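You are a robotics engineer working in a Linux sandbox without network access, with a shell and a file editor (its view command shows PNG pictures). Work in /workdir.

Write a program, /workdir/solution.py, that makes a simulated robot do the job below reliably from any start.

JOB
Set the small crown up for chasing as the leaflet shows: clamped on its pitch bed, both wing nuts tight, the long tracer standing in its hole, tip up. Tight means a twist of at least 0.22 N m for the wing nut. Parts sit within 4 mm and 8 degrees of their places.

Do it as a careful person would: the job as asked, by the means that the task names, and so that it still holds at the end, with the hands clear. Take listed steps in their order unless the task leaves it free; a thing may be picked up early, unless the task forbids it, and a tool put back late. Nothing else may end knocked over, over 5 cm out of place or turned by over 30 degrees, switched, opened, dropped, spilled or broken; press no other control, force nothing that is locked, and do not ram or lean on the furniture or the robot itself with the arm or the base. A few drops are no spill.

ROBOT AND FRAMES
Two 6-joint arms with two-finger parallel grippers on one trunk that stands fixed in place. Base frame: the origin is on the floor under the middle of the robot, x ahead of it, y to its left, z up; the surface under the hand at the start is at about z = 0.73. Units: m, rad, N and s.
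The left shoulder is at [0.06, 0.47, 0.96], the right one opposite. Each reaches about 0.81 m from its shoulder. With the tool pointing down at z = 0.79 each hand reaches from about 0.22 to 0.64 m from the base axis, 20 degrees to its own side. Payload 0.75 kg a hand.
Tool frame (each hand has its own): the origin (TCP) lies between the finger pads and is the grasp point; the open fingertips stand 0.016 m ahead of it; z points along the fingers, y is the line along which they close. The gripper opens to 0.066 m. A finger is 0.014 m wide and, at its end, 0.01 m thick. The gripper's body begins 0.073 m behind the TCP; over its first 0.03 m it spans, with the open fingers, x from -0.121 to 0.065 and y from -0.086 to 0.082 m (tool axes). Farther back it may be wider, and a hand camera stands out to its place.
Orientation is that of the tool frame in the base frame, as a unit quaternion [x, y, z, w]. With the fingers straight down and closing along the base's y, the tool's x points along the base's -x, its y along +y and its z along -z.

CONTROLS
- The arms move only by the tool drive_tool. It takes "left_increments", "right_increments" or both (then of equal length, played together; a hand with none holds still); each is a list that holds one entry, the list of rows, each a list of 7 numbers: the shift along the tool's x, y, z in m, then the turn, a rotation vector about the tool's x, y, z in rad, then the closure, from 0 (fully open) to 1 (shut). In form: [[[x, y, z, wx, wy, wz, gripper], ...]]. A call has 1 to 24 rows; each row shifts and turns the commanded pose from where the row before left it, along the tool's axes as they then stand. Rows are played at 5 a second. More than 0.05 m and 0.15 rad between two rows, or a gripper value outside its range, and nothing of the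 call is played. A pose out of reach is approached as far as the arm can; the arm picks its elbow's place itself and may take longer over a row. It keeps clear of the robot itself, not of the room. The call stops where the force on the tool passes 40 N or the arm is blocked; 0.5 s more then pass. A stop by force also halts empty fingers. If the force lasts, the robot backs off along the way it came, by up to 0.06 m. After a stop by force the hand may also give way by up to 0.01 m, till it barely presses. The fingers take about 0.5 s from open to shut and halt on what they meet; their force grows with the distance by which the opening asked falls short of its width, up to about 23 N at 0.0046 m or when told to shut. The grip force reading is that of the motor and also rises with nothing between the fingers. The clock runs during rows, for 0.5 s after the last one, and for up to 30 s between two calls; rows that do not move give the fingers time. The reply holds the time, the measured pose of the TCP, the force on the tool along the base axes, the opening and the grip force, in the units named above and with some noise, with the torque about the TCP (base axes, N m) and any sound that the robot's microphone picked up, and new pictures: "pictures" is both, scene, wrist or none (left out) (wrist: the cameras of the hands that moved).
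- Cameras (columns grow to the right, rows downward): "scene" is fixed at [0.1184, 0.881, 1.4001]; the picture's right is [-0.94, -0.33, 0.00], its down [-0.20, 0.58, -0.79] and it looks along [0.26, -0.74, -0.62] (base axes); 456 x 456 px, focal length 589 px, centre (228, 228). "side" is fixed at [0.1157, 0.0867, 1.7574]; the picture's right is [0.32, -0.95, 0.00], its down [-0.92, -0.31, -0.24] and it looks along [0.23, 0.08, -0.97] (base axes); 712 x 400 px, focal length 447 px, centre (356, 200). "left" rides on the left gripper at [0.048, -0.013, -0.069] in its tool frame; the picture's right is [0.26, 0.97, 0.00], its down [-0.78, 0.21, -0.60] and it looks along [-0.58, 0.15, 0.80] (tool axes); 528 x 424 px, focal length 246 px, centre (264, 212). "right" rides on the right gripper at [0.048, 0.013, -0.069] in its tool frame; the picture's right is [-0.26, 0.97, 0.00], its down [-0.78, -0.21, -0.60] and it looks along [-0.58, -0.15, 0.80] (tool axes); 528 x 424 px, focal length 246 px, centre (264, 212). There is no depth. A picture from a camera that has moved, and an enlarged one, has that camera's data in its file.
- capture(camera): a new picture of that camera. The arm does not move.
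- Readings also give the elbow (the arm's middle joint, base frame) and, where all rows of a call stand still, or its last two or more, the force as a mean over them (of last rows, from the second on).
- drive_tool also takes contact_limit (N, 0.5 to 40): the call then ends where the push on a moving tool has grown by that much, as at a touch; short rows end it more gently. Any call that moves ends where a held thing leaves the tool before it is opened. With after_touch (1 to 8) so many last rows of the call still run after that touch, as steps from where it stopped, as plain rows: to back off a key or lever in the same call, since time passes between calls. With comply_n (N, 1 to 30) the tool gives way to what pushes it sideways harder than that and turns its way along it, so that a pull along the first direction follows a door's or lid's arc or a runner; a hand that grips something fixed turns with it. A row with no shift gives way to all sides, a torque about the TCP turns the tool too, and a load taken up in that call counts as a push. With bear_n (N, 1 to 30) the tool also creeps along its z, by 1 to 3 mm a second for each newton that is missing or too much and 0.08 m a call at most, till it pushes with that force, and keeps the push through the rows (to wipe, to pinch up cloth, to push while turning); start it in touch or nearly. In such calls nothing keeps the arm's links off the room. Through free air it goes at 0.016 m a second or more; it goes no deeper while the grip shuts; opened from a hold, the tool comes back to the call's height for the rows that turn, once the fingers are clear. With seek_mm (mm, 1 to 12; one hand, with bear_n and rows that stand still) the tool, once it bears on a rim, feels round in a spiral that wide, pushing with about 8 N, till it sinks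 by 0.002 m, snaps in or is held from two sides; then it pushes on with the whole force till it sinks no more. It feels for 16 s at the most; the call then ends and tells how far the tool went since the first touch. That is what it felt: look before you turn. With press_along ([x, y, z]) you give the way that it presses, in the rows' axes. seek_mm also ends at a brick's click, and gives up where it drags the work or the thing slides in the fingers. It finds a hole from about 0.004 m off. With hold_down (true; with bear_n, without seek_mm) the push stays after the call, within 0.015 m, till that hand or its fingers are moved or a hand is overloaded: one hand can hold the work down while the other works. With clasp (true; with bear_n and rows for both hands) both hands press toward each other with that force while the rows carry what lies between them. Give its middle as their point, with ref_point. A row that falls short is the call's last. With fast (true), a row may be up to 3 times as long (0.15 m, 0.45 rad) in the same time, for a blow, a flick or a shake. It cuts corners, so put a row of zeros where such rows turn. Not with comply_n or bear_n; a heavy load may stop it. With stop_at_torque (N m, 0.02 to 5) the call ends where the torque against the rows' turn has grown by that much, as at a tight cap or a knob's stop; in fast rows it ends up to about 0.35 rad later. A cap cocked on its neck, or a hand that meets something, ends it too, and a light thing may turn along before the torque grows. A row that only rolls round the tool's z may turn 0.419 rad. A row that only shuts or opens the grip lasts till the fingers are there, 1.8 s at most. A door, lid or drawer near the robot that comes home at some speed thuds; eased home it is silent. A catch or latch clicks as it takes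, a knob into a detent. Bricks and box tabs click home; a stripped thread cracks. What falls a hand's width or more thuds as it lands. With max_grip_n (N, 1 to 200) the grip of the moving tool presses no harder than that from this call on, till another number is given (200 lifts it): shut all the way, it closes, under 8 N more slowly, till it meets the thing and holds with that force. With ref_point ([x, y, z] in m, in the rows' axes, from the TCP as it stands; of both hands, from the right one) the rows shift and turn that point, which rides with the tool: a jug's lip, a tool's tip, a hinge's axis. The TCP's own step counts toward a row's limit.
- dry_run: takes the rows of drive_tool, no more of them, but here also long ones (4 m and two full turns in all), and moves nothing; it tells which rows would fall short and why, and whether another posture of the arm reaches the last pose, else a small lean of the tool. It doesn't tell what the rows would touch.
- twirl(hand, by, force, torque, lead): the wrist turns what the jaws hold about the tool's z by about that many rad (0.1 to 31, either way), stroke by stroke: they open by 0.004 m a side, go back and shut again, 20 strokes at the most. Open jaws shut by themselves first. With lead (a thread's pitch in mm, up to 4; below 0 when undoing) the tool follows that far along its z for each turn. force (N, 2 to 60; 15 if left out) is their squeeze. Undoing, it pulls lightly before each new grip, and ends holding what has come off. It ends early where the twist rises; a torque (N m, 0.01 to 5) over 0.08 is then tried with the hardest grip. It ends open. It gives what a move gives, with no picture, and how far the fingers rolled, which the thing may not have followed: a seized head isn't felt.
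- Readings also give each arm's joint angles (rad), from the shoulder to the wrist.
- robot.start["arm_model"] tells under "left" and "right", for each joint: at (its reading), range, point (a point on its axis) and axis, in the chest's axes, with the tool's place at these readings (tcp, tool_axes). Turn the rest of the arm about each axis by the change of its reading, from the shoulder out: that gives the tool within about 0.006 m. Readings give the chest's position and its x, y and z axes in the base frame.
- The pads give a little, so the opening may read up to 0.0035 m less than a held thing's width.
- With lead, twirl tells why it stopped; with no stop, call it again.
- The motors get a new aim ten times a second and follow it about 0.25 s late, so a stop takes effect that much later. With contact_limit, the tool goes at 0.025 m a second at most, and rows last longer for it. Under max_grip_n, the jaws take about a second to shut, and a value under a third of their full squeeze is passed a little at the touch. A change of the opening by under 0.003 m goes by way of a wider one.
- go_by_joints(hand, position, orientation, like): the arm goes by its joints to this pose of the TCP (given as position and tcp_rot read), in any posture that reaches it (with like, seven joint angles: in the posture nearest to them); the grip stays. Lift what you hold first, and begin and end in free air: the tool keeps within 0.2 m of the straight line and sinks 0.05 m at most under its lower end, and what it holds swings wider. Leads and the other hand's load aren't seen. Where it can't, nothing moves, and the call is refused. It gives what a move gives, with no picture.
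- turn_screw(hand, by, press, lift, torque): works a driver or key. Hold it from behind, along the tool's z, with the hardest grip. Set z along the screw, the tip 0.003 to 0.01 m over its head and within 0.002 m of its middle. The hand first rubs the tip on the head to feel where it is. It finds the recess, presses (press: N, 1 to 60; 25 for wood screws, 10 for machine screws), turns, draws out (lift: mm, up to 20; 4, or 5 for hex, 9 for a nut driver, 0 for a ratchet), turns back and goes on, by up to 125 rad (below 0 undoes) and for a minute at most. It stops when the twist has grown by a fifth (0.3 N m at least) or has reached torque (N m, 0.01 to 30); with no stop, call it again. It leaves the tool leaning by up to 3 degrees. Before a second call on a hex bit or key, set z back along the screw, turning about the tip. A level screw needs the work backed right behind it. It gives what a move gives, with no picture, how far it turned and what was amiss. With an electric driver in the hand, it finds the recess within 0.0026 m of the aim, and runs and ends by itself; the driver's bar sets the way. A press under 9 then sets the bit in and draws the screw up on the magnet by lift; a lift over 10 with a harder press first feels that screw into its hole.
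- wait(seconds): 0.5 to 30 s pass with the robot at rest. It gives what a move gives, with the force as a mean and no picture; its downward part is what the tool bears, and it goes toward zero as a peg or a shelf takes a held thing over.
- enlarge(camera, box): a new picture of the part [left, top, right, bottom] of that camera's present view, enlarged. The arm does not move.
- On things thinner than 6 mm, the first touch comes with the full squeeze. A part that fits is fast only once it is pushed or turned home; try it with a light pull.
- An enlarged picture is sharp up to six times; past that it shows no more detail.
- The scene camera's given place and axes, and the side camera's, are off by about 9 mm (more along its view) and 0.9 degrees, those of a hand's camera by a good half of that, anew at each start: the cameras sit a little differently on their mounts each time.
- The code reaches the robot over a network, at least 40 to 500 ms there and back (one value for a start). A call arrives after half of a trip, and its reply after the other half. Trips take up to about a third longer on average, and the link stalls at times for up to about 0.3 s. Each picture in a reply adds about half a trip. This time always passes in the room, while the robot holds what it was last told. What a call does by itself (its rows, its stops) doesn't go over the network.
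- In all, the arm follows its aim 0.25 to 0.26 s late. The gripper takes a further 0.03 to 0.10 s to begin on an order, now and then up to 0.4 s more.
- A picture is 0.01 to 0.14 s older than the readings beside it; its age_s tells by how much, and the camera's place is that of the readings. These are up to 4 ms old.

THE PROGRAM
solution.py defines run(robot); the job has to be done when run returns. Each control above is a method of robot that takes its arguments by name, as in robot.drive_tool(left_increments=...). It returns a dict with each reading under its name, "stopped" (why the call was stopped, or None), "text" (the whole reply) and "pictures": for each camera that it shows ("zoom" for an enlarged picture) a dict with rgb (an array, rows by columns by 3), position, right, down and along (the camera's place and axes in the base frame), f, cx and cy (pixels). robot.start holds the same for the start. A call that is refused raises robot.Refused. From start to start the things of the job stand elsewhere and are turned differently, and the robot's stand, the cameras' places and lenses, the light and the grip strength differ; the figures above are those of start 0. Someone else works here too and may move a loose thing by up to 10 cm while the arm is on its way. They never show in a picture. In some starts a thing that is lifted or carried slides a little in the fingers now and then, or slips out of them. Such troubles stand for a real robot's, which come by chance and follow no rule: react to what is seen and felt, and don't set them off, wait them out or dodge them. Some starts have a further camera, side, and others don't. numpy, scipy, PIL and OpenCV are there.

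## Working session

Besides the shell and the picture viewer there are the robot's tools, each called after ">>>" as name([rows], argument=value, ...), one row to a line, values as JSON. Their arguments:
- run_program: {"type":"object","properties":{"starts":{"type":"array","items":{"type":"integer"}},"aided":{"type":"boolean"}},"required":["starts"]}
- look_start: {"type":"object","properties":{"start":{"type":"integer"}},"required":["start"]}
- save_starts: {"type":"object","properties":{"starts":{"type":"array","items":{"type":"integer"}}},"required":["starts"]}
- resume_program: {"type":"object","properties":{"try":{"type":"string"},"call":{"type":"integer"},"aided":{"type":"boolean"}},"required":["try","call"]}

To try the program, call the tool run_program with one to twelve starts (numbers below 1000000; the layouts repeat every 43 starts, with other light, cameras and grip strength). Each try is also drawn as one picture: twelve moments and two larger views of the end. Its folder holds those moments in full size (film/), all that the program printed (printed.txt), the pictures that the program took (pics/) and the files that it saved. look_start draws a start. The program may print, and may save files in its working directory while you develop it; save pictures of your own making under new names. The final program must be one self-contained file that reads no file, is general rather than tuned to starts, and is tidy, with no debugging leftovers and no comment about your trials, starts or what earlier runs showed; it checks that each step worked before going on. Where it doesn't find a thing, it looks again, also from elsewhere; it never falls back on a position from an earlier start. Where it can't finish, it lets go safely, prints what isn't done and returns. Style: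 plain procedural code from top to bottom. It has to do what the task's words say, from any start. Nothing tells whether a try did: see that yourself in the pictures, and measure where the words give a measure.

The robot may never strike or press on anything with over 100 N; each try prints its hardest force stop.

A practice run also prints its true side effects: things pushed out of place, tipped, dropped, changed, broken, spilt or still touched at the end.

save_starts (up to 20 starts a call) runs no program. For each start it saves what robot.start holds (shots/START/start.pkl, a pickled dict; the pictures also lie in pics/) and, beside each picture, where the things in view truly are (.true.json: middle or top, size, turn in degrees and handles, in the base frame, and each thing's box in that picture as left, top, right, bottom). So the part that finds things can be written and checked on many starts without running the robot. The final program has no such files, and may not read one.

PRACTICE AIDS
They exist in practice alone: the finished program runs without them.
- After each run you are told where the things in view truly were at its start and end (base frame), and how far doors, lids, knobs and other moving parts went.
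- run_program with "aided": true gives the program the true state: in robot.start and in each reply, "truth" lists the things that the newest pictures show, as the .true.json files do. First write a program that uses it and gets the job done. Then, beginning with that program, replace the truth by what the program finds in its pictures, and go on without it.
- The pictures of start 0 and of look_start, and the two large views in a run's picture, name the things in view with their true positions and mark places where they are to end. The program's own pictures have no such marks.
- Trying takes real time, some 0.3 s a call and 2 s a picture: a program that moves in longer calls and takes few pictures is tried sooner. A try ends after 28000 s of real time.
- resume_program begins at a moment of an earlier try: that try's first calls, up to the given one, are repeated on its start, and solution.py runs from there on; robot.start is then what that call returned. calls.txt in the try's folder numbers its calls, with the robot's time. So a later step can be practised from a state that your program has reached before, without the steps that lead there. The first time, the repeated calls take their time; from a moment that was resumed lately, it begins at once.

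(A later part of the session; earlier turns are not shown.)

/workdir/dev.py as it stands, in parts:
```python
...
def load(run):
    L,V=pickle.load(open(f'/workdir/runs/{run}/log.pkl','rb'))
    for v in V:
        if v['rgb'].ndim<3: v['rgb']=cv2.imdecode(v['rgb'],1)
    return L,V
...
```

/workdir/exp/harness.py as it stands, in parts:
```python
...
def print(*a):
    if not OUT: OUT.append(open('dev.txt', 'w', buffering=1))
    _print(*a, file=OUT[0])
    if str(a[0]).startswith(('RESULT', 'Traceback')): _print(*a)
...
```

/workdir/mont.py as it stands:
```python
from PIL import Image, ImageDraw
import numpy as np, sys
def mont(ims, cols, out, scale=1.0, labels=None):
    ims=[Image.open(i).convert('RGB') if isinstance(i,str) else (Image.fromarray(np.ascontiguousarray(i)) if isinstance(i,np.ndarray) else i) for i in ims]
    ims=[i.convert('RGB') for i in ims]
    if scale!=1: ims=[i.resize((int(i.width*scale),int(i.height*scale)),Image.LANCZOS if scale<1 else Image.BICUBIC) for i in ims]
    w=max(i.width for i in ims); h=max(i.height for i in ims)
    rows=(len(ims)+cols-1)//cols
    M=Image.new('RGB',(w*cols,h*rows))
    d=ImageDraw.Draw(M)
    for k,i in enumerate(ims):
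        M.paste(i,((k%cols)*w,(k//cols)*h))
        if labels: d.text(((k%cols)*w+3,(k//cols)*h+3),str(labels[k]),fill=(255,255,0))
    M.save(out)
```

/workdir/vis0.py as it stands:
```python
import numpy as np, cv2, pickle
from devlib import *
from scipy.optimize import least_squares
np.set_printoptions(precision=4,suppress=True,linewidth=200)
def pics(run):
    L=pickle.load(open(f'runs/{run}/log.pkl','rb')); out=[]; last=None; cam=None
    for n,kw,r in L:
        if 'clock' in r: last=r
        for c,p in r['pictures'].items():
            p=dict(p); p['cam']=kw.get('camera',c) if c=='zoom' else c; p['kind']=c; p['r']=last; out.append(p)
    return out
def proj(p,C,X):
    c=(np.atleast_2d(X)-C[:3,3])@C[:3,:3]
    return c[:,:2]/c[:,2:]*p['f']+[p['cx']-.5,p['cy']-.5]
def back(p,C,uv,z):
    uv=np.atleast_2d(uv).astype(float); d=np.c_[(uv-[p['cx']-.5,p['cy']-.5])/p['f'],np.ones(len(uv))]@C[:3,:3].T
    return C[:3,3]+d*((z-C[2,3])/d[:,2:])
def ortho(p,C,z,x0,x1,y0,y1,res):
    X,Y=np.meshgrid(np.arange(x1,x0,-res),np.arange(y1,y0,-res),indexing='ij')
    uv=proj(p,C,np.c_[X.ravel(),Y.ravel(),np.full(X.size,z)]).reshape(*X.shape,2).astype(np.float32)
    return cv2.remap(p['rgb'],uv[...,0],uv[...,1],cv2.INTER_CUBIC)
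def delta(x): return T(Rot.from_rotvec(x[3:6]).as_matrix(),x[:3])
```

```bash
cd /workdir; cat src/l_nuts.py src/y_job.py src/z_main.py; cat exp/harness.py exp/aid.py exp/full.py
```

```text
# ---------------------------------------------------------------- turning the wing nuts

# The fingers stand as a loose cage on both sides of the wings, and the wrist sweeps these round half a turn a stroke.
CAGE, AJAR, WIDE, STROKE_END, CAGE_POINT = 0.023, 0.033, 0.056, 2.9, (0, 0, 0.011)
OVER_NUT, NUT_STARTED, NUT_HOME, TIGHT = 0.035, 0.1225, 0.1146, 0.36


def twist(hand):
    """The torque against a clockwise turn of the wrist, its own friction included."""
    return -np.array(NOW[hand + '_torque']) @ read_tool(hand)[:3, 2]


def wrist_angle(hand):
    return SIDE[hand] * read_angles(hand)[5]


def turning_pose(hand, nut_pose):
    """The pose, as upright as the arm allows and square to the wings, from which a stroke begins; None if too far."""
    place = nut_pose[:3, 3]
    for lean in np.arange(0, 23, 2) * DEG:
        tips = max(place[2] + 0.008, 0.1225 + 0.006 * np.sin(lean))
        pose = shift(*place[:2], tips + 0.005) @ spin(2, heading(hand, place)) @ spin(1, -lean) @ DOWN
        pose = pose @ shift(z=-CAGE_POINT[2])
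        angles = angles_for(hand, pose)
        if in_range(angles) and angles[2] > 0.62 and in_range(angles_for(hand, pose @ shift(z=-OVER_NUT))):
            wings, angle = nut_pose[:3, 0] @ pose[:3, :2], SIDE[hand] * angles[5]
            return pose @ spin(2, (angle + np.arctan2(wings[1], wings[0]) + 2.6) % np.pi - 2.6 - angle)
    return None


def see_nut(hand, nut, stud):
    """Finds the nut's height and the way of its wings; tells whether it is still upright on its stud."""
    view = snap(hand)
    starts = [shift(*stud, nut['pose'][2, 3]) @ spin(2, angle * DEG) for angle in range(0, 180, 15)]
    fits = match(view, nut, starts, spread_of(np.eye(4), (1, 1, 1.5), (1.5, 1.5, 10)), (16, 8, 4, 3))
    score, pose = fits[0]
    if score > 0.8 * nut['sure'] and norm(pose[:2, 3] - stud) < 0.003:
        nut['pose'] = shift(*stud, pose[2, 3]) @ spin(2, np.arctan2(pose[1, 0], pose[0, 0]))
    return score > 0.8 * nut['sure'] and norm(pose[:2, 3] - stud) < 0.003


def stroke(hand, nut):
    """Sinks over the wings, sweeps them round and rises again; returns the twist that they resisted with."""
    pose = turning_pose(hand, nut['pose'])
    ARMS[hand]['grip'] = grip_for(AJAR)
    roll(hand, SIDE[hand] * angles_for(hand, pose)[5])
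    slide(hand, shift(z=0.01) @ pose, 0.008, rest=1)
    lower(hand, pose, CAGE_POINT)
    ARMS[hand]['grip'] = grip_for(CAGE)
    relax(hand)
    if tool(hand)[2, 3] > pose[2, 3] + 0.004:
        lower(hand, pose, CAGE_POINT)
    roll(hand, wrist_angle(hand) + 0.35)
    free = twist(hand)
    roll(hand, STROKE_END, 0.17 if nut['pose'][2, 3] > NUT_HOME + 0.0012 else 0.09, stop_at_torque=0.18)
    resisted = twist(hand) - free
    for _ in range(8):
        if resisted < TIGHT and wrist_angle(hand) < STROKE_END - 0.1:
            play(hand, [ARMS[hand]['aim'] @ spin(2, 0.08)], rest=1)
            resisted = max(resisted, twist(hand) - free)
    if resisted > 0.15:
        roll(hand, wrist_angle(hand) - 0.15)
    ARMS[hand]['grip'] = grip_for(AJAR)
    rise(hand, 0.024)
    ARMS[hand]['grip'] = grip_for(WIDE)
    roll(hand, max(wrist_angle(hand) - 3.9, -2.6))
    return resisted


def tighten(hand, nut, stud):
    """Turns the nut down its stud till it is tight; tells whether it is."""
    park(OTHER[hand])
    ARMS[hand]['grip'] = grip_for(WIDE)
    pose = turning_pose(hand, nut['pose'])
    if pose is None or not travel(hand, pose @ shift(z=-OVER_NUT)):
        return False
    resisted = 0.0
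    for _ in range(25):
        if not see_nut(hand, nut, stud) or turning_pose(hand, nut['pose']) is None:
            break
        if resisted >= TIGHT:
            return abs(nut['pose'][2, 3] - NUT_HOME) < 0.0025
        resisted = stroke(hand, nut)
    return False


def retighten(hand, nut, stud):
    """Tightens the nut, with a look at the clamp after each try that fails; tells whether it is tight."""
    for _ in range(3):
        if tighten(hand, nut, stud):
            return True
        check_clamp(hand)
    return False


def fasten(stud):
    """Puts a loose nut on this stud and tightens it; returns the hand, the nut and the stud, or None."""
    goals = turns(shift(*stud, NUT_STARTED), 24)
    hands = [hand for hand in HANDS if turning_pose(hand, shift(*stud, NUT_HOME)) is not None]
    loose = [thing for thing in THINGS.values() if thing['kind'] == 'nut' and not thing['seated']]
    if not hands:
        return None
    find(loose)
    nut = min(loose, key=lambda nut: np.inf if nut['pose'] is None else norm(nut['pose'][:2, 3] - stud))
    for _ in range(4):
        hand = seat(nut, goals, hands)
        if hand is None:
            return None
        if retighten(hand, nut, stud):
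            return hand, nut, stud
        if nut['pose'][2, 3] < NUT_STARTED - 0.002:
            return None
        nut['seated'] = False
    return None


# ---------------------------------------------------------------- the job

GOALS = {'bed': [shift(0, 0.0245, 0.0237)], 'crown': [shift(0, 0.0198, 0.0702) @ spin(2, 90 * DEG) @ LYING],
         'bar': turns(shift(0, 0.046, 0.103), 2), 'tracer': turns(shift(0, -0.085, 0.0583), 2)}
STEPS = ['bed in the pocket', 'crown on the bed', 'bar over the studs', 'first wing nut tight',
         'second wing nut tight', 'both wing nuts tried again', 'tracer in its hole']


def get_ready(start):
    """Finds the clamp, learns the arms' errors and looks for the loose parts; tells whether the work can begin."""
    set_up_arms(start)
    PLACES['bench'] = np.eye(4)
    THINGS.clear()
    for name in ('bed', 'crown', 'bar', 'nut', 'other nut', 'tracer'):
        new_thing(name, name.split()[-1])
    if not find_base(start) or not all(calibrate(hand) for hand in HANDS):
        print('The clamp was not seen well enough.')
        return False
    find(list(THINGS.values()))
    return True


def do_steps(to_do):
    """Takes the leaflet's steps in their order, and strikes each off the list once it has been checked."""
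    for name in ('bed', 'crown', 'bar'):
        if seat(THINGS[name], GOALS[name]) is None:
            return
        to_do.pop(0)
    fastened = []
    for stud in np.array(STUDS[::-1]) * MM:
        fastened.append(fasten(stud))
        if fastened[-1] is None:
            return
        to_do.pop(0)
    if not retighten(*fastened[0]):
        return
    to_do.pop(0)
    if seat(THINGS['tracer'], GOALS['tracer']):
        to_do.pop(0)


def leave():
    """Lays down what the hands still hold and takes them out of the way."""
    for hand in HANDS:
        if still_held(hand):
            put_down(hand)
    for hand in HANDS:
        park(hand)


def run(robot):
    ROBOT['robot'] = robot
    to_do = list(STEPS)
    try:
        if get_ready(robot.start):
            do_steps(to_do)
    except robot.Refused as refusal:
        print(f'A call was refused: {refusal}')
    try:
        leave()
    except robot.Refused as refusal:
        to_do.append(f'hands clear ({refusal})')
    print(f'Not done: {", ".join(to_do)}.' if to_do else 'The crown is set up for chasing.')


# ================= dev harness
import pickle, time, os, traceback, warnings
warnings.simplefilter('ignore')
np.set_printoptions(precision=2, suppress=True, linewidth=200)
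LOG = []; COUNT = {'n': 0}; VIEWS = []; TRUTH = {}
_call = call
def call(control, **a):
    r = _call(control, **a); COUNT['n'] += 1
    LOG.append((control, a, {k: v for k, v in r.items() if k != 'pictures'}))
    if r.get('stopped'): print('  [%d %s] STOP' % (COUNT['n'], control), r['stopped'])
    if r.get('truth'): TRUTH['last'] = r['truth']
    return r
_read_view = read_view
def read_view(hand, picture):
    v = _read_view(hand, picture)
    VIEWS.append(dict(new=1, hand=hand, n=COUNT['n'], rgb=picture['rgb'], f=picture['f'], cx=picture['cx'], cy=picture['cy'], shot=v['shot'], gap=NOW[hand + '_finger_gap'], errors=ARMS[hand]['errors'].copy(), foot=ARMS[hand]['foot'].copy(), board=v['board'], mount=ARMS[hand]['mount'],
        things={k: (None if t['pose'] is None else t['pose'].copy()) for k, t in THINGS.items()}, truth=TRUTH.get('last'),
        held=None if ARMS[hand]['held'] is None else (ARMS[hand]['held']['name'], ARMS[hand]['held']['in_hand'].copy())))
    return v
def checkpoint(name):
    pickle.dump((ARMS, THINGS, {k: v for k, v in NOW.items() if k != 'pictures'}, COUNT['n'], TRUTH), open(f'ck_{name}.pkl', 'wb'))
    print('CK', name, 'call', COUNT['n'])
def restore(path):
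    a, t, n, COUNT['n'], tr = pickle.load(open('/workdir/runs/' + path, 'rb'))
    ARMS.update(a); THINGS.update(t); NOW.update(n); TRUTH.update(tr)
def fmt(pose):
    return '%s %s' % ((pose[:3, 3] * 1e3).round(1), Rotation.from_matrix(pose[:3, :3]).as_euler('xyz', degrees=True).round(1))
def show(hand, tag=''):
    print(tag, '#%d t%.0f' % (COUNT['n'], NOW['clock']), fmt(tool(hand) @ inv(DOWN)), 'F', NOW[hand + '_force'], 'T', NOW[hand + '_torque'], 'gap', NOW[hand + '_finger_gap'], NOW[hand + '_gripper_force'])
_print = print; OUT = []
def print(*a):
    if not OUT: OUT.append(open('dev.txt', 'w', buffering=1))
    _print(*a, file=OUT[0])
    if str(a[0]).startswith(('RESULT', 'Traceback')): _print(*a)
def run(robot):
    ROBOT['robot'] = robot
    if robot.start.get('truth'): TRUTH['start'] = TRUTH['last'] = robot.start['truth']
    try:
        main(robot)
    except Exception:
        print(traceback.format_exc())
    for v in VIEWS: v['rgb'] = cv2.imencode('.png', v['rgb'])[1]
    pickle.dump((LOG, VIEWS), open('log.pkl', 'wb'))
def tpose(t):
    c=[u for u in TRUTH['start'] if u['name']=='chasing clamp'][0]['centre']
    A=PLACES['bench']@shift(*(np.array(t['centre'])-[c[0],c[1],.745])); y=t.get('yaw',0)*DEG
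    k={'pitch bed':'bed','clamp bar':'bar','wing nut':'nut','long tracer':'tracer','small pitch-filled crown':'crown'}.get(t['name'])
    return k,A
def tr(thing,pose=None):
    if 'start' not in TRUTH or not any(u['name']=='chasing clamp' for u in TRUTH['start']): return ''
    c=[(tpose(t)[1][:3,3],t) for t in TRUTH['last'] if tpose(t)[0]==thing['kind']]
    if not c: return 'T none'
    m=middle_of(thing,pose) if pose is not None else thing['last'] if thing['last'] is not None else np.zeros(3)
    p,t=min(c,key=lambda a:norm(a[0]-m))
    return 'T%s y%s t%s'%((p*1e3).round().astype(int) if pose is None else ((m-p)*1e3).round(1),t.get('yaw'),t.get('tilt'))
def P(*a): print('#%d'%COUNT['n'],*a)
def tag(name):
    if VIEWS: VIEWS[-1].setdefault('tags',[]).append(name)
LAST={}
_match=match
def match(view,thing,*a):
    r=_match(view,thing,*a); LAST['score']=r[0][0] if r else 0; LAST['pose']=r[0][1] if r else None; return r
_refit=refit
def refit(*a):
    r=_refit(*a); LAST['score'],LAST['pose']=r[1:]; return r
_study=study
def study(hand,view,thing,place):
    r=_study(hand,view,thing,place); tag('study '+thing['name']); VIEWS[-1]['fit']=(thing['kind'],LAST['pose'])
    P(' study',thing['name'],'s%.2f'%LAST['score'],'NONE %s'%(place*1e3).round() if r is None else fmt(r),tr(thing,r)); return r
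_confirm=confirm
def confirm(hand,thing,*o):
    a=thing['pose']; r=_confirm(hand,thing,*o); tag('confirm '+thing['name']); VIEWS[-1]['fit']=(thing['kind'],LAST['pose']); d=between(a,LAST['pose'])
    P(' confirm',thing['name'],r or 'FAIL','s%.2f'%LAST['score'],'moved',(d[:3]*1e3).round(1),(d[3:]/DEG).round(1),tr(thing,thing['pose'])); return r
_ch=check_held
def check_held(hand,view=None):
    t=ARMS[hand]['held']
    if t is None: return _ch(hand,view)
    a=t['in_hand'].copy(); ok=_ch(hand,view)
    if t['grasp']['rough']: P('  rough gap',NOW[hand+'_finger_gap'],tr(t,tool(hand)@t['in_hand'])); return ok
    tag('held '+t['name']); VIEWS[-1]['fit']=(t['kind'],LAST['pose'])
    d=between(a,t['in_hand']); P('  held',ok or 'FAIL','s%.2f'%LAST['score'],'moved',(d[:3]*1e3).round(1),(d[3:]/DEG).round(1),'gap',NOW[hand+'_finger_gap'],'at',fmt(tool(hand)@t['in_hand']),tr(t,tool(hand)@t['in_hand'])); return ok
_sh=still_held
def still_held(hand):
    t=ARMS[hand]['held']; r=_sh(hand)
    if t is not None and not r: P('  LOST',t['name'],(t['last']*1e3).round())
    return r
_sb=sight_base
def sight_base(hand,view):
    c=view['camera'].copy(); ok=_sb(hand,view)
    if ARMS[hand]['held'] is not None: P('  sight',hand,ok,(between(c,view['camera'])*1e3).round(1))
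    return ok
_lo=lower
def lower(hand,goal,point,*a,**k):
    n=COUNT['n']; m=_lo(hand,goal,point,*a,**k)
    if LAST.get('quiet'): LAST['low']='%d %s'%(COUNT['n']-n,((apply(tool(hand),point)-apply(goal,point))*1e3).round(1)); return m
    P('  lower',COUNT['n']-n,((apply(tool(hand),point)-apply(goal,point))*1e3).round(1),(between(goal,tool(hand))[3:]/DEG).round(1),'F',NOW[hand+'_force']); return m
_plan=plan
def plan(thing,*a):
    t0=time.time(); p=_plan(thing,*a); P('plan',thing['name'],p and (p['hand'],'g%d w%d%s l%d>%d'%(p['grasp'],thing['grasps'][p['grasp']]['width']*1e3,'R'*thing['grasps'][p['grasp']]['rough'],*[round(np.arccos(np.clip(-(Q@thing['grasps'][p['grasp']]['tool'])[2,2],-1,1))/DEG) for Q in (thing['pose'],p['pose'])]),fmt(p['pose']),bool(p['last']),round(float(p['cost']),1)),'%.1fs'%(time.time()-t0)); return p
_take=take
def take(hand,thing,grasp):
    r=_take(hand,thing,grasp)
    if not r: P(' TAKE FAILED',thing['name'],NOW[hand+'_finger_gap'])
    return r
_travel=travel
def travel(hand,goal,**k):
    n=COUNT['n']; r=_travel(hand,goal,**k)
    if not r: P(' TRAVEL FAILED',hand,fmt(goal@inv(DOWN)),angles_for(hand,goal),'no route' if n==COUNT['n'] else NOW['text'][-200:] if not NOW['stopped'] else '')
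    return r
_put_down=put_down
def put_down(hand,pose=None):
    P(' put_down','BACK' if pose is None else ''); return _put_down(hand,pose)
_seat=seat
def seat(thing,*a):
    r=_seat(thing,*a); P('SEAT',thing['name'],r or 'FAILED','t',NOW['clock']); checkpoint(thing['name'].replace(' ','_')); return r
_stroke=stroke
def stroke(hand,nut):
    LAST['quiet']=1; LAST['z']=[]; r=_stroke(hand,nut); LAST['quiet']=0; LAST['stroke']='stroke %s tips %s tw %.2f'%(LAST.get('low'),np.array(LAST['z']).round().astype(int),r); return r
_roll=roll
def roll(hand,*a,**k):
    r=_roll(hand,*a,**k); LAST.setdefault('z',[]).append(apply(tool(hand),(0,0,.016))[2]*1e3); return r
_cc=check_clamp
def check_clamp(hand):
    b=PLACES['bench'].copy(); r=_cc(hand); tag('clamp'); VIEWS[-1]['fit']=None; P(' check_clamp',r and 'MOVED '+fmt(b@inv(PLACES['bench'])),[(t['centre'],t['yaw']) for t in TRUTH.get('last',[]) if t['name']=='chasing clamp']); return r
_see_nut=see_nut
def see_nut(hand,nut,stud):
    r=_see_nut(hand,nut,stud); tag('see '+nut['name']); VIEWS[-1]['fit']=('nut',LAST['pose'])
    P('  ',LAST.pop('stroke',''),'see',r or 'FAIL','s%.2f'%LAST['score'],fmt(LAST['pose']),tr(nut,nut['pose'])); return r
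_tighten=tighten
def tighten(hand,nut,stud):
    r=_tighten(hand,nut,stud); P('TIGHTEN',nut['name'],r or 'FAILED','t',NOW['clock']); checkpoint('tight_'+nut['name'].replace(' ','_')); return r
_wiggle=wiggle
def wiggle(hand):
    z=tool(hand)[2,3]; _wiggle(hand); P('   wiggle sank %.1f'%((z-tool(hand)[2,3])*1e3),NOW[hand+'_force'])
_drag=drag
def drag(thing):
    w=way_out(thing); m=middle_of(thing,thing['pose']); r=_drag(thing); P(' DRAG',thing['name'],r,(m*1e3).round(),None if w is None else (w*1e3).round()); return r
def main(robot):
    to_do = list(STEPS)
    ok = get_ready(robot.start); checkpoint('ready')
    if ok: do_steps(to_do)
    leave()
    print('RESULT', to_do or 'OK', 'calls', COUNT['n'], 't', NOW['clock'])
```

```bash
cd /workdir; grep -n "" runs/048_start112/dev.txt | tail -32 | cut -c1-260; echo; tail -40 runs/048_start113/dev.txt | cut -c1-260; echo; tail -8 runs/048_start100/dev.txt | cut -c1-260; cat dev.py; cat an59.py; cat vw.py
```

```text
96:  [574 drive_tool] STOP stopped in row 6 (right hand): the torque grew by the amount asked; the commanded pose is now the measured one
97:  [576 drive_tool] STOP stopped in row 1 (right hand): the held thing left the tool; the commanded pose is now the measured one
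98:#579    stroke 3 [-0.9 -1.7 -3.9] tips [154 118 118 118 161] tw 0.43 see True s0.74 [-68.4  45.8 114.2] [ 0.1 -0.5 15.1] T[ 0.   0.  -0.8] y15.0 t0
99:#579 TIGHTEN other nut True t 870.2
100:CK tight_other_nut call 579
101:#582     see True s0.75 [ 67.7  46.  114.9] [ -0.    0.2 163.2] T[ 0.   0.  -0.2] y163.0 t0
102:  [590 drive_tool] STOP stopped in row 8 (right hand): the torque grew by the amount asked; the commanded pose is now the measured one
103:#596    stroke 3 [-0.1  0.5  0.4] tips [156 127 126 128 163] tw 0.36 see True s0.70 [ 67.2  45.3 114.8] [ -0.1   0.2 154.5] T[ 0.   0.  -0.3] y154.0 t0
104:#596 TIGHTEN nut True t 889.3
105:CK tight_nut call 596
106:#596 plan tracer ('right', 'g22 w9 l1>0', '[-30.  -85.   36.5] [30. 90.  0.]', False, 12.2) 1.4s
107:#601  confirm tracer True s0.67 moved [ 0.4 -0.3 -0. ] [-0.4  0.   0. ] T[ 0.5 -0.1  0.7] y-90.0 t90
108:#609   lower 7 [-0.8 -0.5 -1.7] [0.1 0.  0.2] F [-2.4, 0.6, 2.8]
109:#613   held True s0.72 moved [-2.1  0.1 -1.9] [ 1.1 -0.7  0. ] gap 0.0092 at [ 131.9 -286.4   62.6] [-21.6  89.5 -21.2] T[3.1 0.6 2.6] y-90.0 t91
110:#613  put_down 
111:#616   held True s0.79 moved [-0.  -0.3  2.1] [-1.8 -0.2 -0.1] gap 0.0092 at [-29.6 -83.2  79.3] [85.5 88.3 55.7] T[ 1.6 -1.3  0.3] y-120.0 t91
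112:#628   lower 11 [0.5 0.9 1.5] [-0.1 -0.1 -0. ] F [-0.3, -0.8, 7.5]
113:#630 plan tracer ('right', 'g42 w9 l50>40', '[  0.  -85.   58.3] [0. 0. 0.]', True, 7.1) 1.5s
114:#633  confirm tracer True s0.74 moved [-1.8  1.1 -0.2] [-0.3 -1.   0.4] T[ 0.4  0.  -0.7] y-120.0 t90
115:#641   lower 7 [-0.4 -0.1  0.7] [ 0.1 -0.1 -0.2] F [-3.4, -3.0, 2.5]
116:#645   held True s0.82 moved [-0.3 -0.2  0.3] [-0.8 -0.7 -1.3] gap 0.0088 at [-31.4 -84.8  78.8] [39.  87.6  9.8] T[ 0.8  0.1 -1.2] y-119.0 t90
117:#647   sight right False [0. 0. 0. 0. 0. 0.]
118:#648   held True s0.69 moved [ 1.8  0.4 -1.8] [ 1.2 -1.4  0.8] gap 0.0088 at [ -5.3 -85.9 102.7] [-0.3 -0.8 -1.8] T[-1.3  0.1  0.9] y-92.0 t2
119:#650  check_clamp MOVED [  4.1 -17.4   0. ] [-0.  -0.  -5.2] [([0.371, -0.015, 0.807], -95.0)]
120:#652   sight right True [-0.3 -0.3 -0.  -0.3  0.6  0.6]
121:#653   held True s0.73 moved [ 1.4  0.2 -1.3] [ 0.7 -2.5  0. ] gap 0.0088 at [ -3.2 -86.6 102.8] [-0.4 -2.  -0.8] T[-2.9  0.4  1. ] y-96.0 t4
122:#672   lower 18 [1.5 0.6 1.7] [-0.2 -0.9 -0. ] F [-3.9, -4.0, 10.6]
123:#674   held True s0.79 moved [-0.4 -0.   0.5] [-0.3  0.9 -0.9] gap 0.0088 at [  1.4 -84.2  58.9] [-0.5  0.   0.9] T[-2.1  0.4  1.1] y-95.0 t5
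124:#678  confirm tracer True s0.70 moved [-0.7  0.3  0.2] [  -0.5    0.3 -180. ] T[-1.2 -0.8  0.7] y-95.0 t0
125:#678 SEAT tracer right t 977.1
126:CK tracer call 678
127:RESULT OK calls 679 t 983.1

#720   held True s0.56 moved [ 0.  -0.   0.2] [-0.  -0.   0.2] gap 0.0088 at [ -30.  -269.1   49.6] [-37.8  88.8  81.7] T[ 1.9 -1.   0.6] y29.0 t88
#731   lower 10 [ 0.3 -0.   1.2] [ 0.3 -0.2  0.3] F [-0.3, -3.7, 4.4]
#733 plan tracer ('right', 'g43 w9 l49>40', '[  0.  -85.   58.3] [  0.   0. 180.]', True, 12.5) 1.6s
#736  confirm tracer True s0.69 moved [-0.3  1.1 -0.2] [ 0.   0.  -0.4] T[ 1.  -0.4  0.5] y30.0 t90
#745   lower 8 [1.2 1.4 0.1] [ 0.4 -0.2  0.5] F [-1.6, -3.5, 3.7]
#749   held True s0.58 moved [-1.6  0.4  0.9] [-1.4 -1.8  1. ] gap 0.009 at [ -29.3 -267.1   50. ] [-115.8   87.     4.3] T[ 1.6 -1.9  1. ] y30.0 t90
#751  check_clamp False [([0.367, 0.002, 0.807], -90.0)]
#751  put_down BACK
#754   held True s0.55 moved [ 0.6 -0.1 -0.1] [-0.1  0.5  0.6] gap 0.009 at [ -31.1 -266.5   51.3] [-31.   88.5  88.3] T[ 1.8 -1.3  0.3] y29.0 t88
#765   lower 10 [0.5 0.1 2. ] [-0.6 -0.5  0.2] F [-2.0, -3.9, 5.0]
#767 plan tracer ('right', 'g43 w9 l49>40', '[  0.  -85.   58.3] [  0.   0. 180.]', True, 14.1) 1.6s
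#770  confirm tracer True s0.68 moved [-0.2  1.4  0.1] [ 0.1 -0.1 -0.3] T[ 1.8 -0.   0.6] y29.0 t90
#779   lower 8 [ 0.  -1.  -0.1] [-0.2 -0.4  0. ] F [-2.6, -5.4, 3.9]
#783   held True s0.58 moved [-1.   0.3  0.7] [-1.3 -1.3  1.1] gap 0.009 at [ -32.5 -266.1   50.1] [-103.8   87.5   15.6] T[ 1.4 -0.9  0.1] y29.0 t90
#785  check_clamp False [([0.367, 0.002, 0.807], -90.0)]
#785  put_down BACK
#788   held True s0.57 moved [0.  0.1 0.2] [-0.2  0.   0.2] gap 0.009 at [ -29.3 -265.3   50.4] [-59.7  88.7  59. ] T[ 1.6 -1.2  0.4] y28.0 t88
#797   lower 8 [-0.4 -0.9  0.6] [0.6 0.1 0.4] F [-3.2, -4.3, 8.9]
#799 plan tracer ('right', 'g24 w9 l4>5', '[ -90.  -240.     4.9] [30. 90.  0.]', False, 14.2) 2.3s
#803  confirm tracer True s0.73 moved [-1.4  0.5 -0.4] [ 0.6 -1.4 -0.2] T[ 1.4 -0.5  0.2] y29.0 t90
#811   lower 7 [0.5 1.2 0.5] [ 0.6 -0.1 -0.1] F [2.1, 1.0, 2.1]
#815   held True s0.68 moved [-0.2 -0.3  0.1] [4.1 0.2 1. ] gap 0.0089 at [ -35.  -266.4   48.3] [-87.6  83.9  30.6] T[ 0.9 -0.3  0.3] y29.0 t90
#815  put_down 
#818   held True s0.77 moved [-2.3 -0.3  2.1] [ 0.6  1.3 -0.1] gap 0.0089 at [ -87.3 -241.6   48.8] [-159.    88.5  171.5] T[ 2.9 -2.7 -3.2] y-120.0 t91
#827   lower 8 [ 0.5  0.7 -0. ] [ 0.  -0.4 -0.1] F [2.3, 0.9, 1.9]
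#829 plan tracer ('right', 'g64 w9 l40>50', '[  0.  -85.   58.3] [0. 0. 0.]', True, 10.7) 1.9s
#832  confirm tracer True s0.69 moved [-1.4  3.5 -1.1] [-1.6 -0.5  0.3] T[ 1.7  0.4 -1.2] y-120.0 t90
#840   lower 7 [-1.4 -0.3 -0.3] [-0.2  0.9  0.2] F [-4.8, -3.5, 3.5]
#844   held True s0.80 moved [-1.   0.3  0.2] [-2.3 -0.8 -1.4] gap 0.0089 at [ -90.3 -237.8   45.9] [ 13.8  87.7 -15.9] T[ 1.9  0.1 -2.1] y-120.0 t90
#847   sight right False [0. 0. 0. 0. 0. 0.]
#848   held True s0.68 moved [ 1.   0.4 -1.3] [ 1.4 -0.2  1.2] gap 0.0089 at [ -4.5 -84.3 103.1] [ 0.7  0.2 -1.8] T[-0.5 -0.3  0.3] y-92.0 t3
#850  check_clamp False [([0.367, 0.002, 0.807], -90.0)]
#852   sight right False [0. 0. 0. 0. 0. 0.]
#853   held True s0.70 moved [ 0.4 -0.2 -0.3] [ 0.7 -1.2  0.4] gap 0.0088 at [  0.2 -84.1 102.4] [ 0.4 -0.9 -1.4] T[-0.8 -0.1  0.6] y-91.0 t3
#871   lower 17 [ 1.6 -0.8  1.5] [ 0.1 -0.   0.1] F [-0.7, 0.6, 6.6]
#873   held True s0.64 moved [0.2 0.1 0.1] [0.7 1.3 1. ] gap 0.0088 at [  1.5 -85.7  58.6] [ 0.4  1.3 -1.1] T[-0.5 -0.7 -0.2] y-90.0 t2
#877  confirm tracer True s0.65 moved [-0.6 -0.2  0.4] [-0.   0.  -3.4] T[-0.6 -0.2  0.9] y-90.0 t0
#877 SEAT tracer right t 1283.7
CK tracer call 877
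RESULT OK calls 878 t 1289.2

#678   held True s0.61 moved [0.3 0.  0.5] [0.  0.2 0. ] gap 0.0089 at [  0.3 -82.9 103.1] [0.3 0.2 0.3] T[ 0.3  0.1 -0.7] y-91.0 t1
#692   lower 13 [0.3 1.2 0.5] [ 0.3  0.3 -0.2] F [-0.2, 0.5, 3.2]
#694   held True s0.62 moved [-0.1  0.1 -0. ] [ 0.1  0.  -0.2] gap 0.0089 at [  0.5 -84.2  57.7] [0.3 0.2 0. ] T[ 0.5  0.8 -1.1] y-91.0 t1
#698  confirm tracer True s0.64 moved [-0.2  0.4  0.1] [  0.5  -0.2 179.2] T[-0.2  0.4  0.6] y-91.0 t0
#698 SEAT tracer left t 1030.4
CK tracer call 698
#698  TRAVEL FAILED left [-39.1 223.4 311.9] [-4.7 -5.6  0.7] [ 0.15 -0.35  1.95  0.    1.45  0.15] no route
RESULT OK calls 698 t 1030.4
import glob,os,pickle,sys
for f in sorted(glob.glob('/workdir/src/[a-y]_*.py')): exec(compile(open(f).read(),f,'exec'))
from mont import mont
from plot import plot
import devlib as dl
from vis0 import pics
np.set_printoptions(precision=3,suppress=True,linewidth=200)
def overlay(view,items,scale=1,cols=((0,255,0),(255,0,255),(0,255,255),(255,255,0),(255,0,0))):
    im=cv2.resize(np.clip(view['rgb'],0,255).astype(np.uint8),None,fx=scale,fy=scale,interpolation=cv2.INTER_CUBIC)
    for k,(shape,pose) in enumerate(items):
        px=edge_points(view,shape,pose,3/scale)[0]
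        for u,v in np.round((px+.5)*scale-.5).astype(int): im[v,u]=cols[k%len(cols)]
    return im
def offline_calib(s,n=None):
    """calibrate ARMS from cams.pkl sightings of start s"""
    out=pickle.load(open('cams.pkl','rb'))[s]
    st=pickle.load(open(f'shots/{s}/start.pkl','rb')); set_up_arms(st); B=out[0]['B']
    for h in HANDS:
        ARMS[h]['foot']=inv(B)@ARMS[h]['foot']
        for o in [o for o in out if o['h']==h and o['sc']>.68 and o['n']>200][:n]:
            C=shift(*-ARMS[h]['shoulder'])@B@o['C0']
            w=np.linalg.inv(np.linalg.inv(o['info'])+WOBBLE)
            ARMS[h]['sightings'].append(((o['q'],inv(links(h,o['q'])[-1])@C),o['C'],w))
        learn_errors(h); learn_errors(h)
def offview(p):
    h=p['cam']; NOW.update(p['r']); q=read_angles(h)
    return make_view(p,true_camera(h,(q,inv(links(h,q)[-1])@read_camera(h,p)),ARMS[h]['errors']))
import fit0
def sheet(p,C,O,U,V,ur,vr,res=.0002,grid=.01,gam=.6): return fit0.sheet(p,C,O,U,V,ur,vr,res,grid,gam)
def offview(p):
    h=p['cam']; NOW.update(p['r']); q=read_angles(h)
    v=make_view(p,true_camera(h,(q,inv(links(h,q)[-1])@read_camera(h,p)),ARMS[h]['errors']))
    v['hiding']=fingers_at(v['camera']@inv(mount(h)),NOW[h+'_finger_gap']); return v
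def true_poses(s,th=None):
    from tab2 import truth
    c=[t for t in truth(s) if t['name']=='chasing clamp'][0]['centre']; out=[]
    for t in th or truth(s):
        A=shift(*(np.array(t['centre'])-[c[0],c[1],.745])); y=t.get('yaw',0)*DEG
        if t['name']=='pitch bed': out.append(('bed',A@spin(2,y+90*DEG)@shift(z=-.015)))
        if t['name']=='clamp bar': out.append(('bar',A@spin(2,y+90*DEG)@shift(z=-.0045)))
        if t['name']=='wing nut': out.append(('nut',A@spin(2,y)@shift(z=-.011)))
        if t['name']=='long tracer': out.append(('tracer',A@spin(1,90*DEG)))
        if t['name'].startswith('small pitch'): out.append(('crown',A@spin(2,y)@spin(0,-90*DEG)))
    return out
SHAPES=dict(bed=BED,bar=BAR,nut=NUT,tracer=TRACER,crown=CROWN)
def crop(v,shape,pose,size=300,pad=1.15,gam=.7,extra=[]):
    px=project(v,apply(pose,np.vstack([p['corners'] for p in shape]))); c=(px.min(0)+px.max(0))/2; k=size/((px.max(0)-px.min(0)).max()*pad)
    M=np.array([[k,0,size/2-k*c[0]],[0,k,size/2-k*c[1]]])
    w=dict(v,rgb=255*(np.clip(cv2.warpAffine(v['rgb'],M,(size,size),flags=cv2.INTER_CUBIC),0,255)/255)**gam,f=v['f']*k,centre=v['centre']*k+M[:,2])
    return overlay(w,[(shape,pose)]+extra)
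def load(run):
    L,V=pickle.load(open(f'/workdir/runs/{run}/log.pkl','rb'))
    for v in V:
        if v['rgb'].ndim<3: v['rgb']=cv2.imdecode(v['rgb'],1)
    return L,V
def revive(V,late=None,old=False):
    """view from a harness record; late = record whose calibration is used"""
    h=V['hand']; C=late or V
    ARMS.setdefault(h,dict(held=None)).update(errors=C['errors'],foot=C['foot'],mount=V['mount'],board=V['board'],held=None); ARMS.setdefault(OTHER[h],dict(held=None))
    NOW[h+'_finger_gap']=V['gap']; v=make_view(V,None); v['shot']=V['shot']; aim_view(h,v); v['board']=V['board'].copy()
    if not V.get('new'): v['board'][1]-=v['board'][0]
    return v
def rect(v,frame,xs,ys,res=.00025,gam=.6,grid_=.01):
    P=apply(frame,grid(xs,ys,0,res)); im=255*(np.clip(sample(v['rgb'],project(v,P)),0,255)/255)**gam
    im=np.ascontiguousarray(im.astype(np.uint8))
    if grid_:
        for x in np.arange(np.ceil(xs[0]/grid_),xs[1]/grid_):
            for y in np.arange(np.ceil(ys[0]/grid_),ys[1]/grid_):
                cv2.circle(im,(int(round((y*grid_-ys[0])/res)),int(round((x*grid_-xs[0])/res))),2 if x==0 or y==0 else 1,(0,255,0) if x==0 or y==0 else (255,255,0),-1)
    return im
from dev import *
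a,t,n,_,_=pickle.load(open('runs/042_start61/ck_tracer.pkl','rb')); ARMS.update(a); THINGS.clear(); THINGS.update(t); NOW.update(n)
hand='right'; start=read_angles(hand); pts=moving_skin(hand); parts=obstacles(); goal=np.array([0.15, -0.35, 1.95, 0, 1.45, 0.15])
def worst(q):
    P=apply(true_tool(hand,q),pts); c=[clearance(P,[p]) for p in parts]; k=int(np.argmin(c)); return round(c[k]*1e3,1),k,(parts[k][1]*1e3).round(),(parts[k][2]*1e3).round()
print(start,tool(hand))
for h in (0,.02,.05,.1,.16,.24,.33,.45,.6): print(h,worst(start-[0,h,0,0,0,0]))
for s in np.linspace(0,1,11): print(s,worst((start-[0,.33,0,0,0,0])*(1-s)+goal*s))
import time; t0=time.time(); print(route(hand,goal), time.time()-t0)
"""vw.py run n [n ...]: the views taken at these calls, with the fit drawn (plain view before a zoom too)"""
from dev import *
L,V=load(sys.argv[1]); ims=[];lab=[]
for n in map(int,sys.argv[2:]):
    k=max(i for i,v in enumerate(V) if v['n']<=n); v=V[k]
    for u in ([V[k-1]] if v['f']>300 else [])+[v]:
        w=revive(u); f=v.get('fit')
        w['rgb']=255*(np.clip(w['rgb'],0,255)/255)**.7
        ims.append(cv2.resize(overlay(w,[(KINDS[f[0]]['shape'],f[1])] if f and f[1] is not None else []),(528,424))); lab.append('%d %s'%(u['n'],v.get('tags','')))
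mont(ims,4 if len(ims)>6 else 3 if len(ims)!=4 else 2,'pics/m.png',.75 if len(ims)>6 else 1,labels=lab)
```

```bash
cd /workdir; cat > an66.py <<'E'
from dev import *
L,V=load('048_start112')
for i in range(612,660):
    c,a,r=L[i]
    t=[(u['centre'],u['yaw']) for u in r.get('truth',[]) if u['name']=='chasing clamp']
    n=len(a.get('right_increments',[[]])[0])
    print(i+1,c,n,'t%.1f'%r['clock'],r['right_position'],r['right_force'],r['right_elbow'],t,r['stopped'] or '')
E
python3 an66.py; cat runs/048_start112/printed.txt | tail -20; ls runs/048_start112 runs/048_start112/film
```

```text
RESULT OK calls 679 t 983.1
runs/048_start112:
calls.txt
ck_bar.pkl
ck_bed.pkl
ck_crown.pkl
ck_nut.pkl
ck_other_nut.pkl
ck_ready.pkl
ck_tight_nut.pkl
ck_tight_other_nut.pkl
ck_tracer.pkl
dev.txt
film
film.png
log.pkl
pics
printed.txt
solution.py

runs/048_start112/film:
00_0s.png
01_45s.png
02_68s.png
03_113s.png
04_169s.png
05_243s.png
06_305s.png
07_427s.png
08_587s.png
09_770s.png
10_855s.png
11_983s.pngTraceback (most recent call last):
  File "/workdir/an66.py", line 7, in <module>
    print(i+1,c,n,'t%.1f'%r['clock'],r['right_position'],r['right_force'],r['right_elbow'],t,r['stopped'] or '')
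                          ~^^^^^^^^^
KeyError: 'clock'
```

```bash
cd /workdir; sed -e "s#042_start61#048_start100#; s#hand='right'#hand='left'#" an59.py > an67.py; python3 an67.py
```

```text
[ 1.161  0.419  1.93  -1.143  0.777 -1.203] [[ 0.741 -0.023  0.671 -0.014]
 [-0.02  -1.    -0.011 -0.085]
 [ 0.671 -0.005 -0.741  0.109]
 [ 0.     0.     0.     1.   ]]
0 (np.float64(9.4), 36, array([ -5., -90.,  11.]), array([  5., -80.,  84.]))
0.02 (np.float64(7.5), 37, array([ -5., -90.,  84.]), array([  5., -80., 106.]))
0.05 (np.float64(7.7), 37, array([ -5., -90.,  84.]), array([  5., -80., 106.]))
0.1 (np.float64(24.8), 20, array([-380., -920., -145.]), array([-210.,  480.,  215.]))
0.16 (30.0, 0, array([ -85., -120.,    8.]), array([ 85., 120.,  32.]))
0.24 (30.0, 0, array([ -85., -120.,    8.]), array([ 85., 120.,  32.]))
0.33 (30.0, 0, array([ -85., -120.,    8.]), array([ 85., 120.,  32.]))
0.45 (30.0, 0, array([ -85., -120.,    8.]), array([ 85., 120.,  32.]))
0.6 (30.0, 0, array([ -85., -120.,    8.]), array([ 85., 120.,  32.]))
0.0 (30.0, 0, array([ -85., -120.,    8.]), array([ 85., 120.,  32.]))
0.1 (30.0, 0, array([ -85., -120.,    8.]), array([ 85., 120.,  32.]))
0.2 (30.0, 0, array([ -85., -120.,    8.]), array([ 85., 120.,  32.]))
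0.30000000000000004 (30.0, 0, array([ -85., -120.,    8.]), array([ 85., 120.,  32.]))
0.4 (30.0, 0, array([ -85., -120.,    8.]), array([ 85., 120.,  32.]))
0.5 (30.0, 0, array([ -85., -120.,    8.]), array([ 85., 120.,  32.]))
0.6000000000000001 (30.0, 0, array([ -85., -120.,    8.]), array([ 85., 120.,  32.]))
0.7000000000000001 (30.0, 0, array([ -85., -120.,    8.]), array([ 85., 120.,  32.]))
0.8 (30.0, 0, array([ -85., -120.,    8.]), array([ 85., 120.,  32.]))
0.9 (30.0, 0, array([ -85., -120.,    8.]), array([ 85., 120.,  32.]))
1.0 (30.0, 0, array([ -85., -120.,    8.]), array([ 85., 120.,  32.]))
None 1.1012077331542969
```

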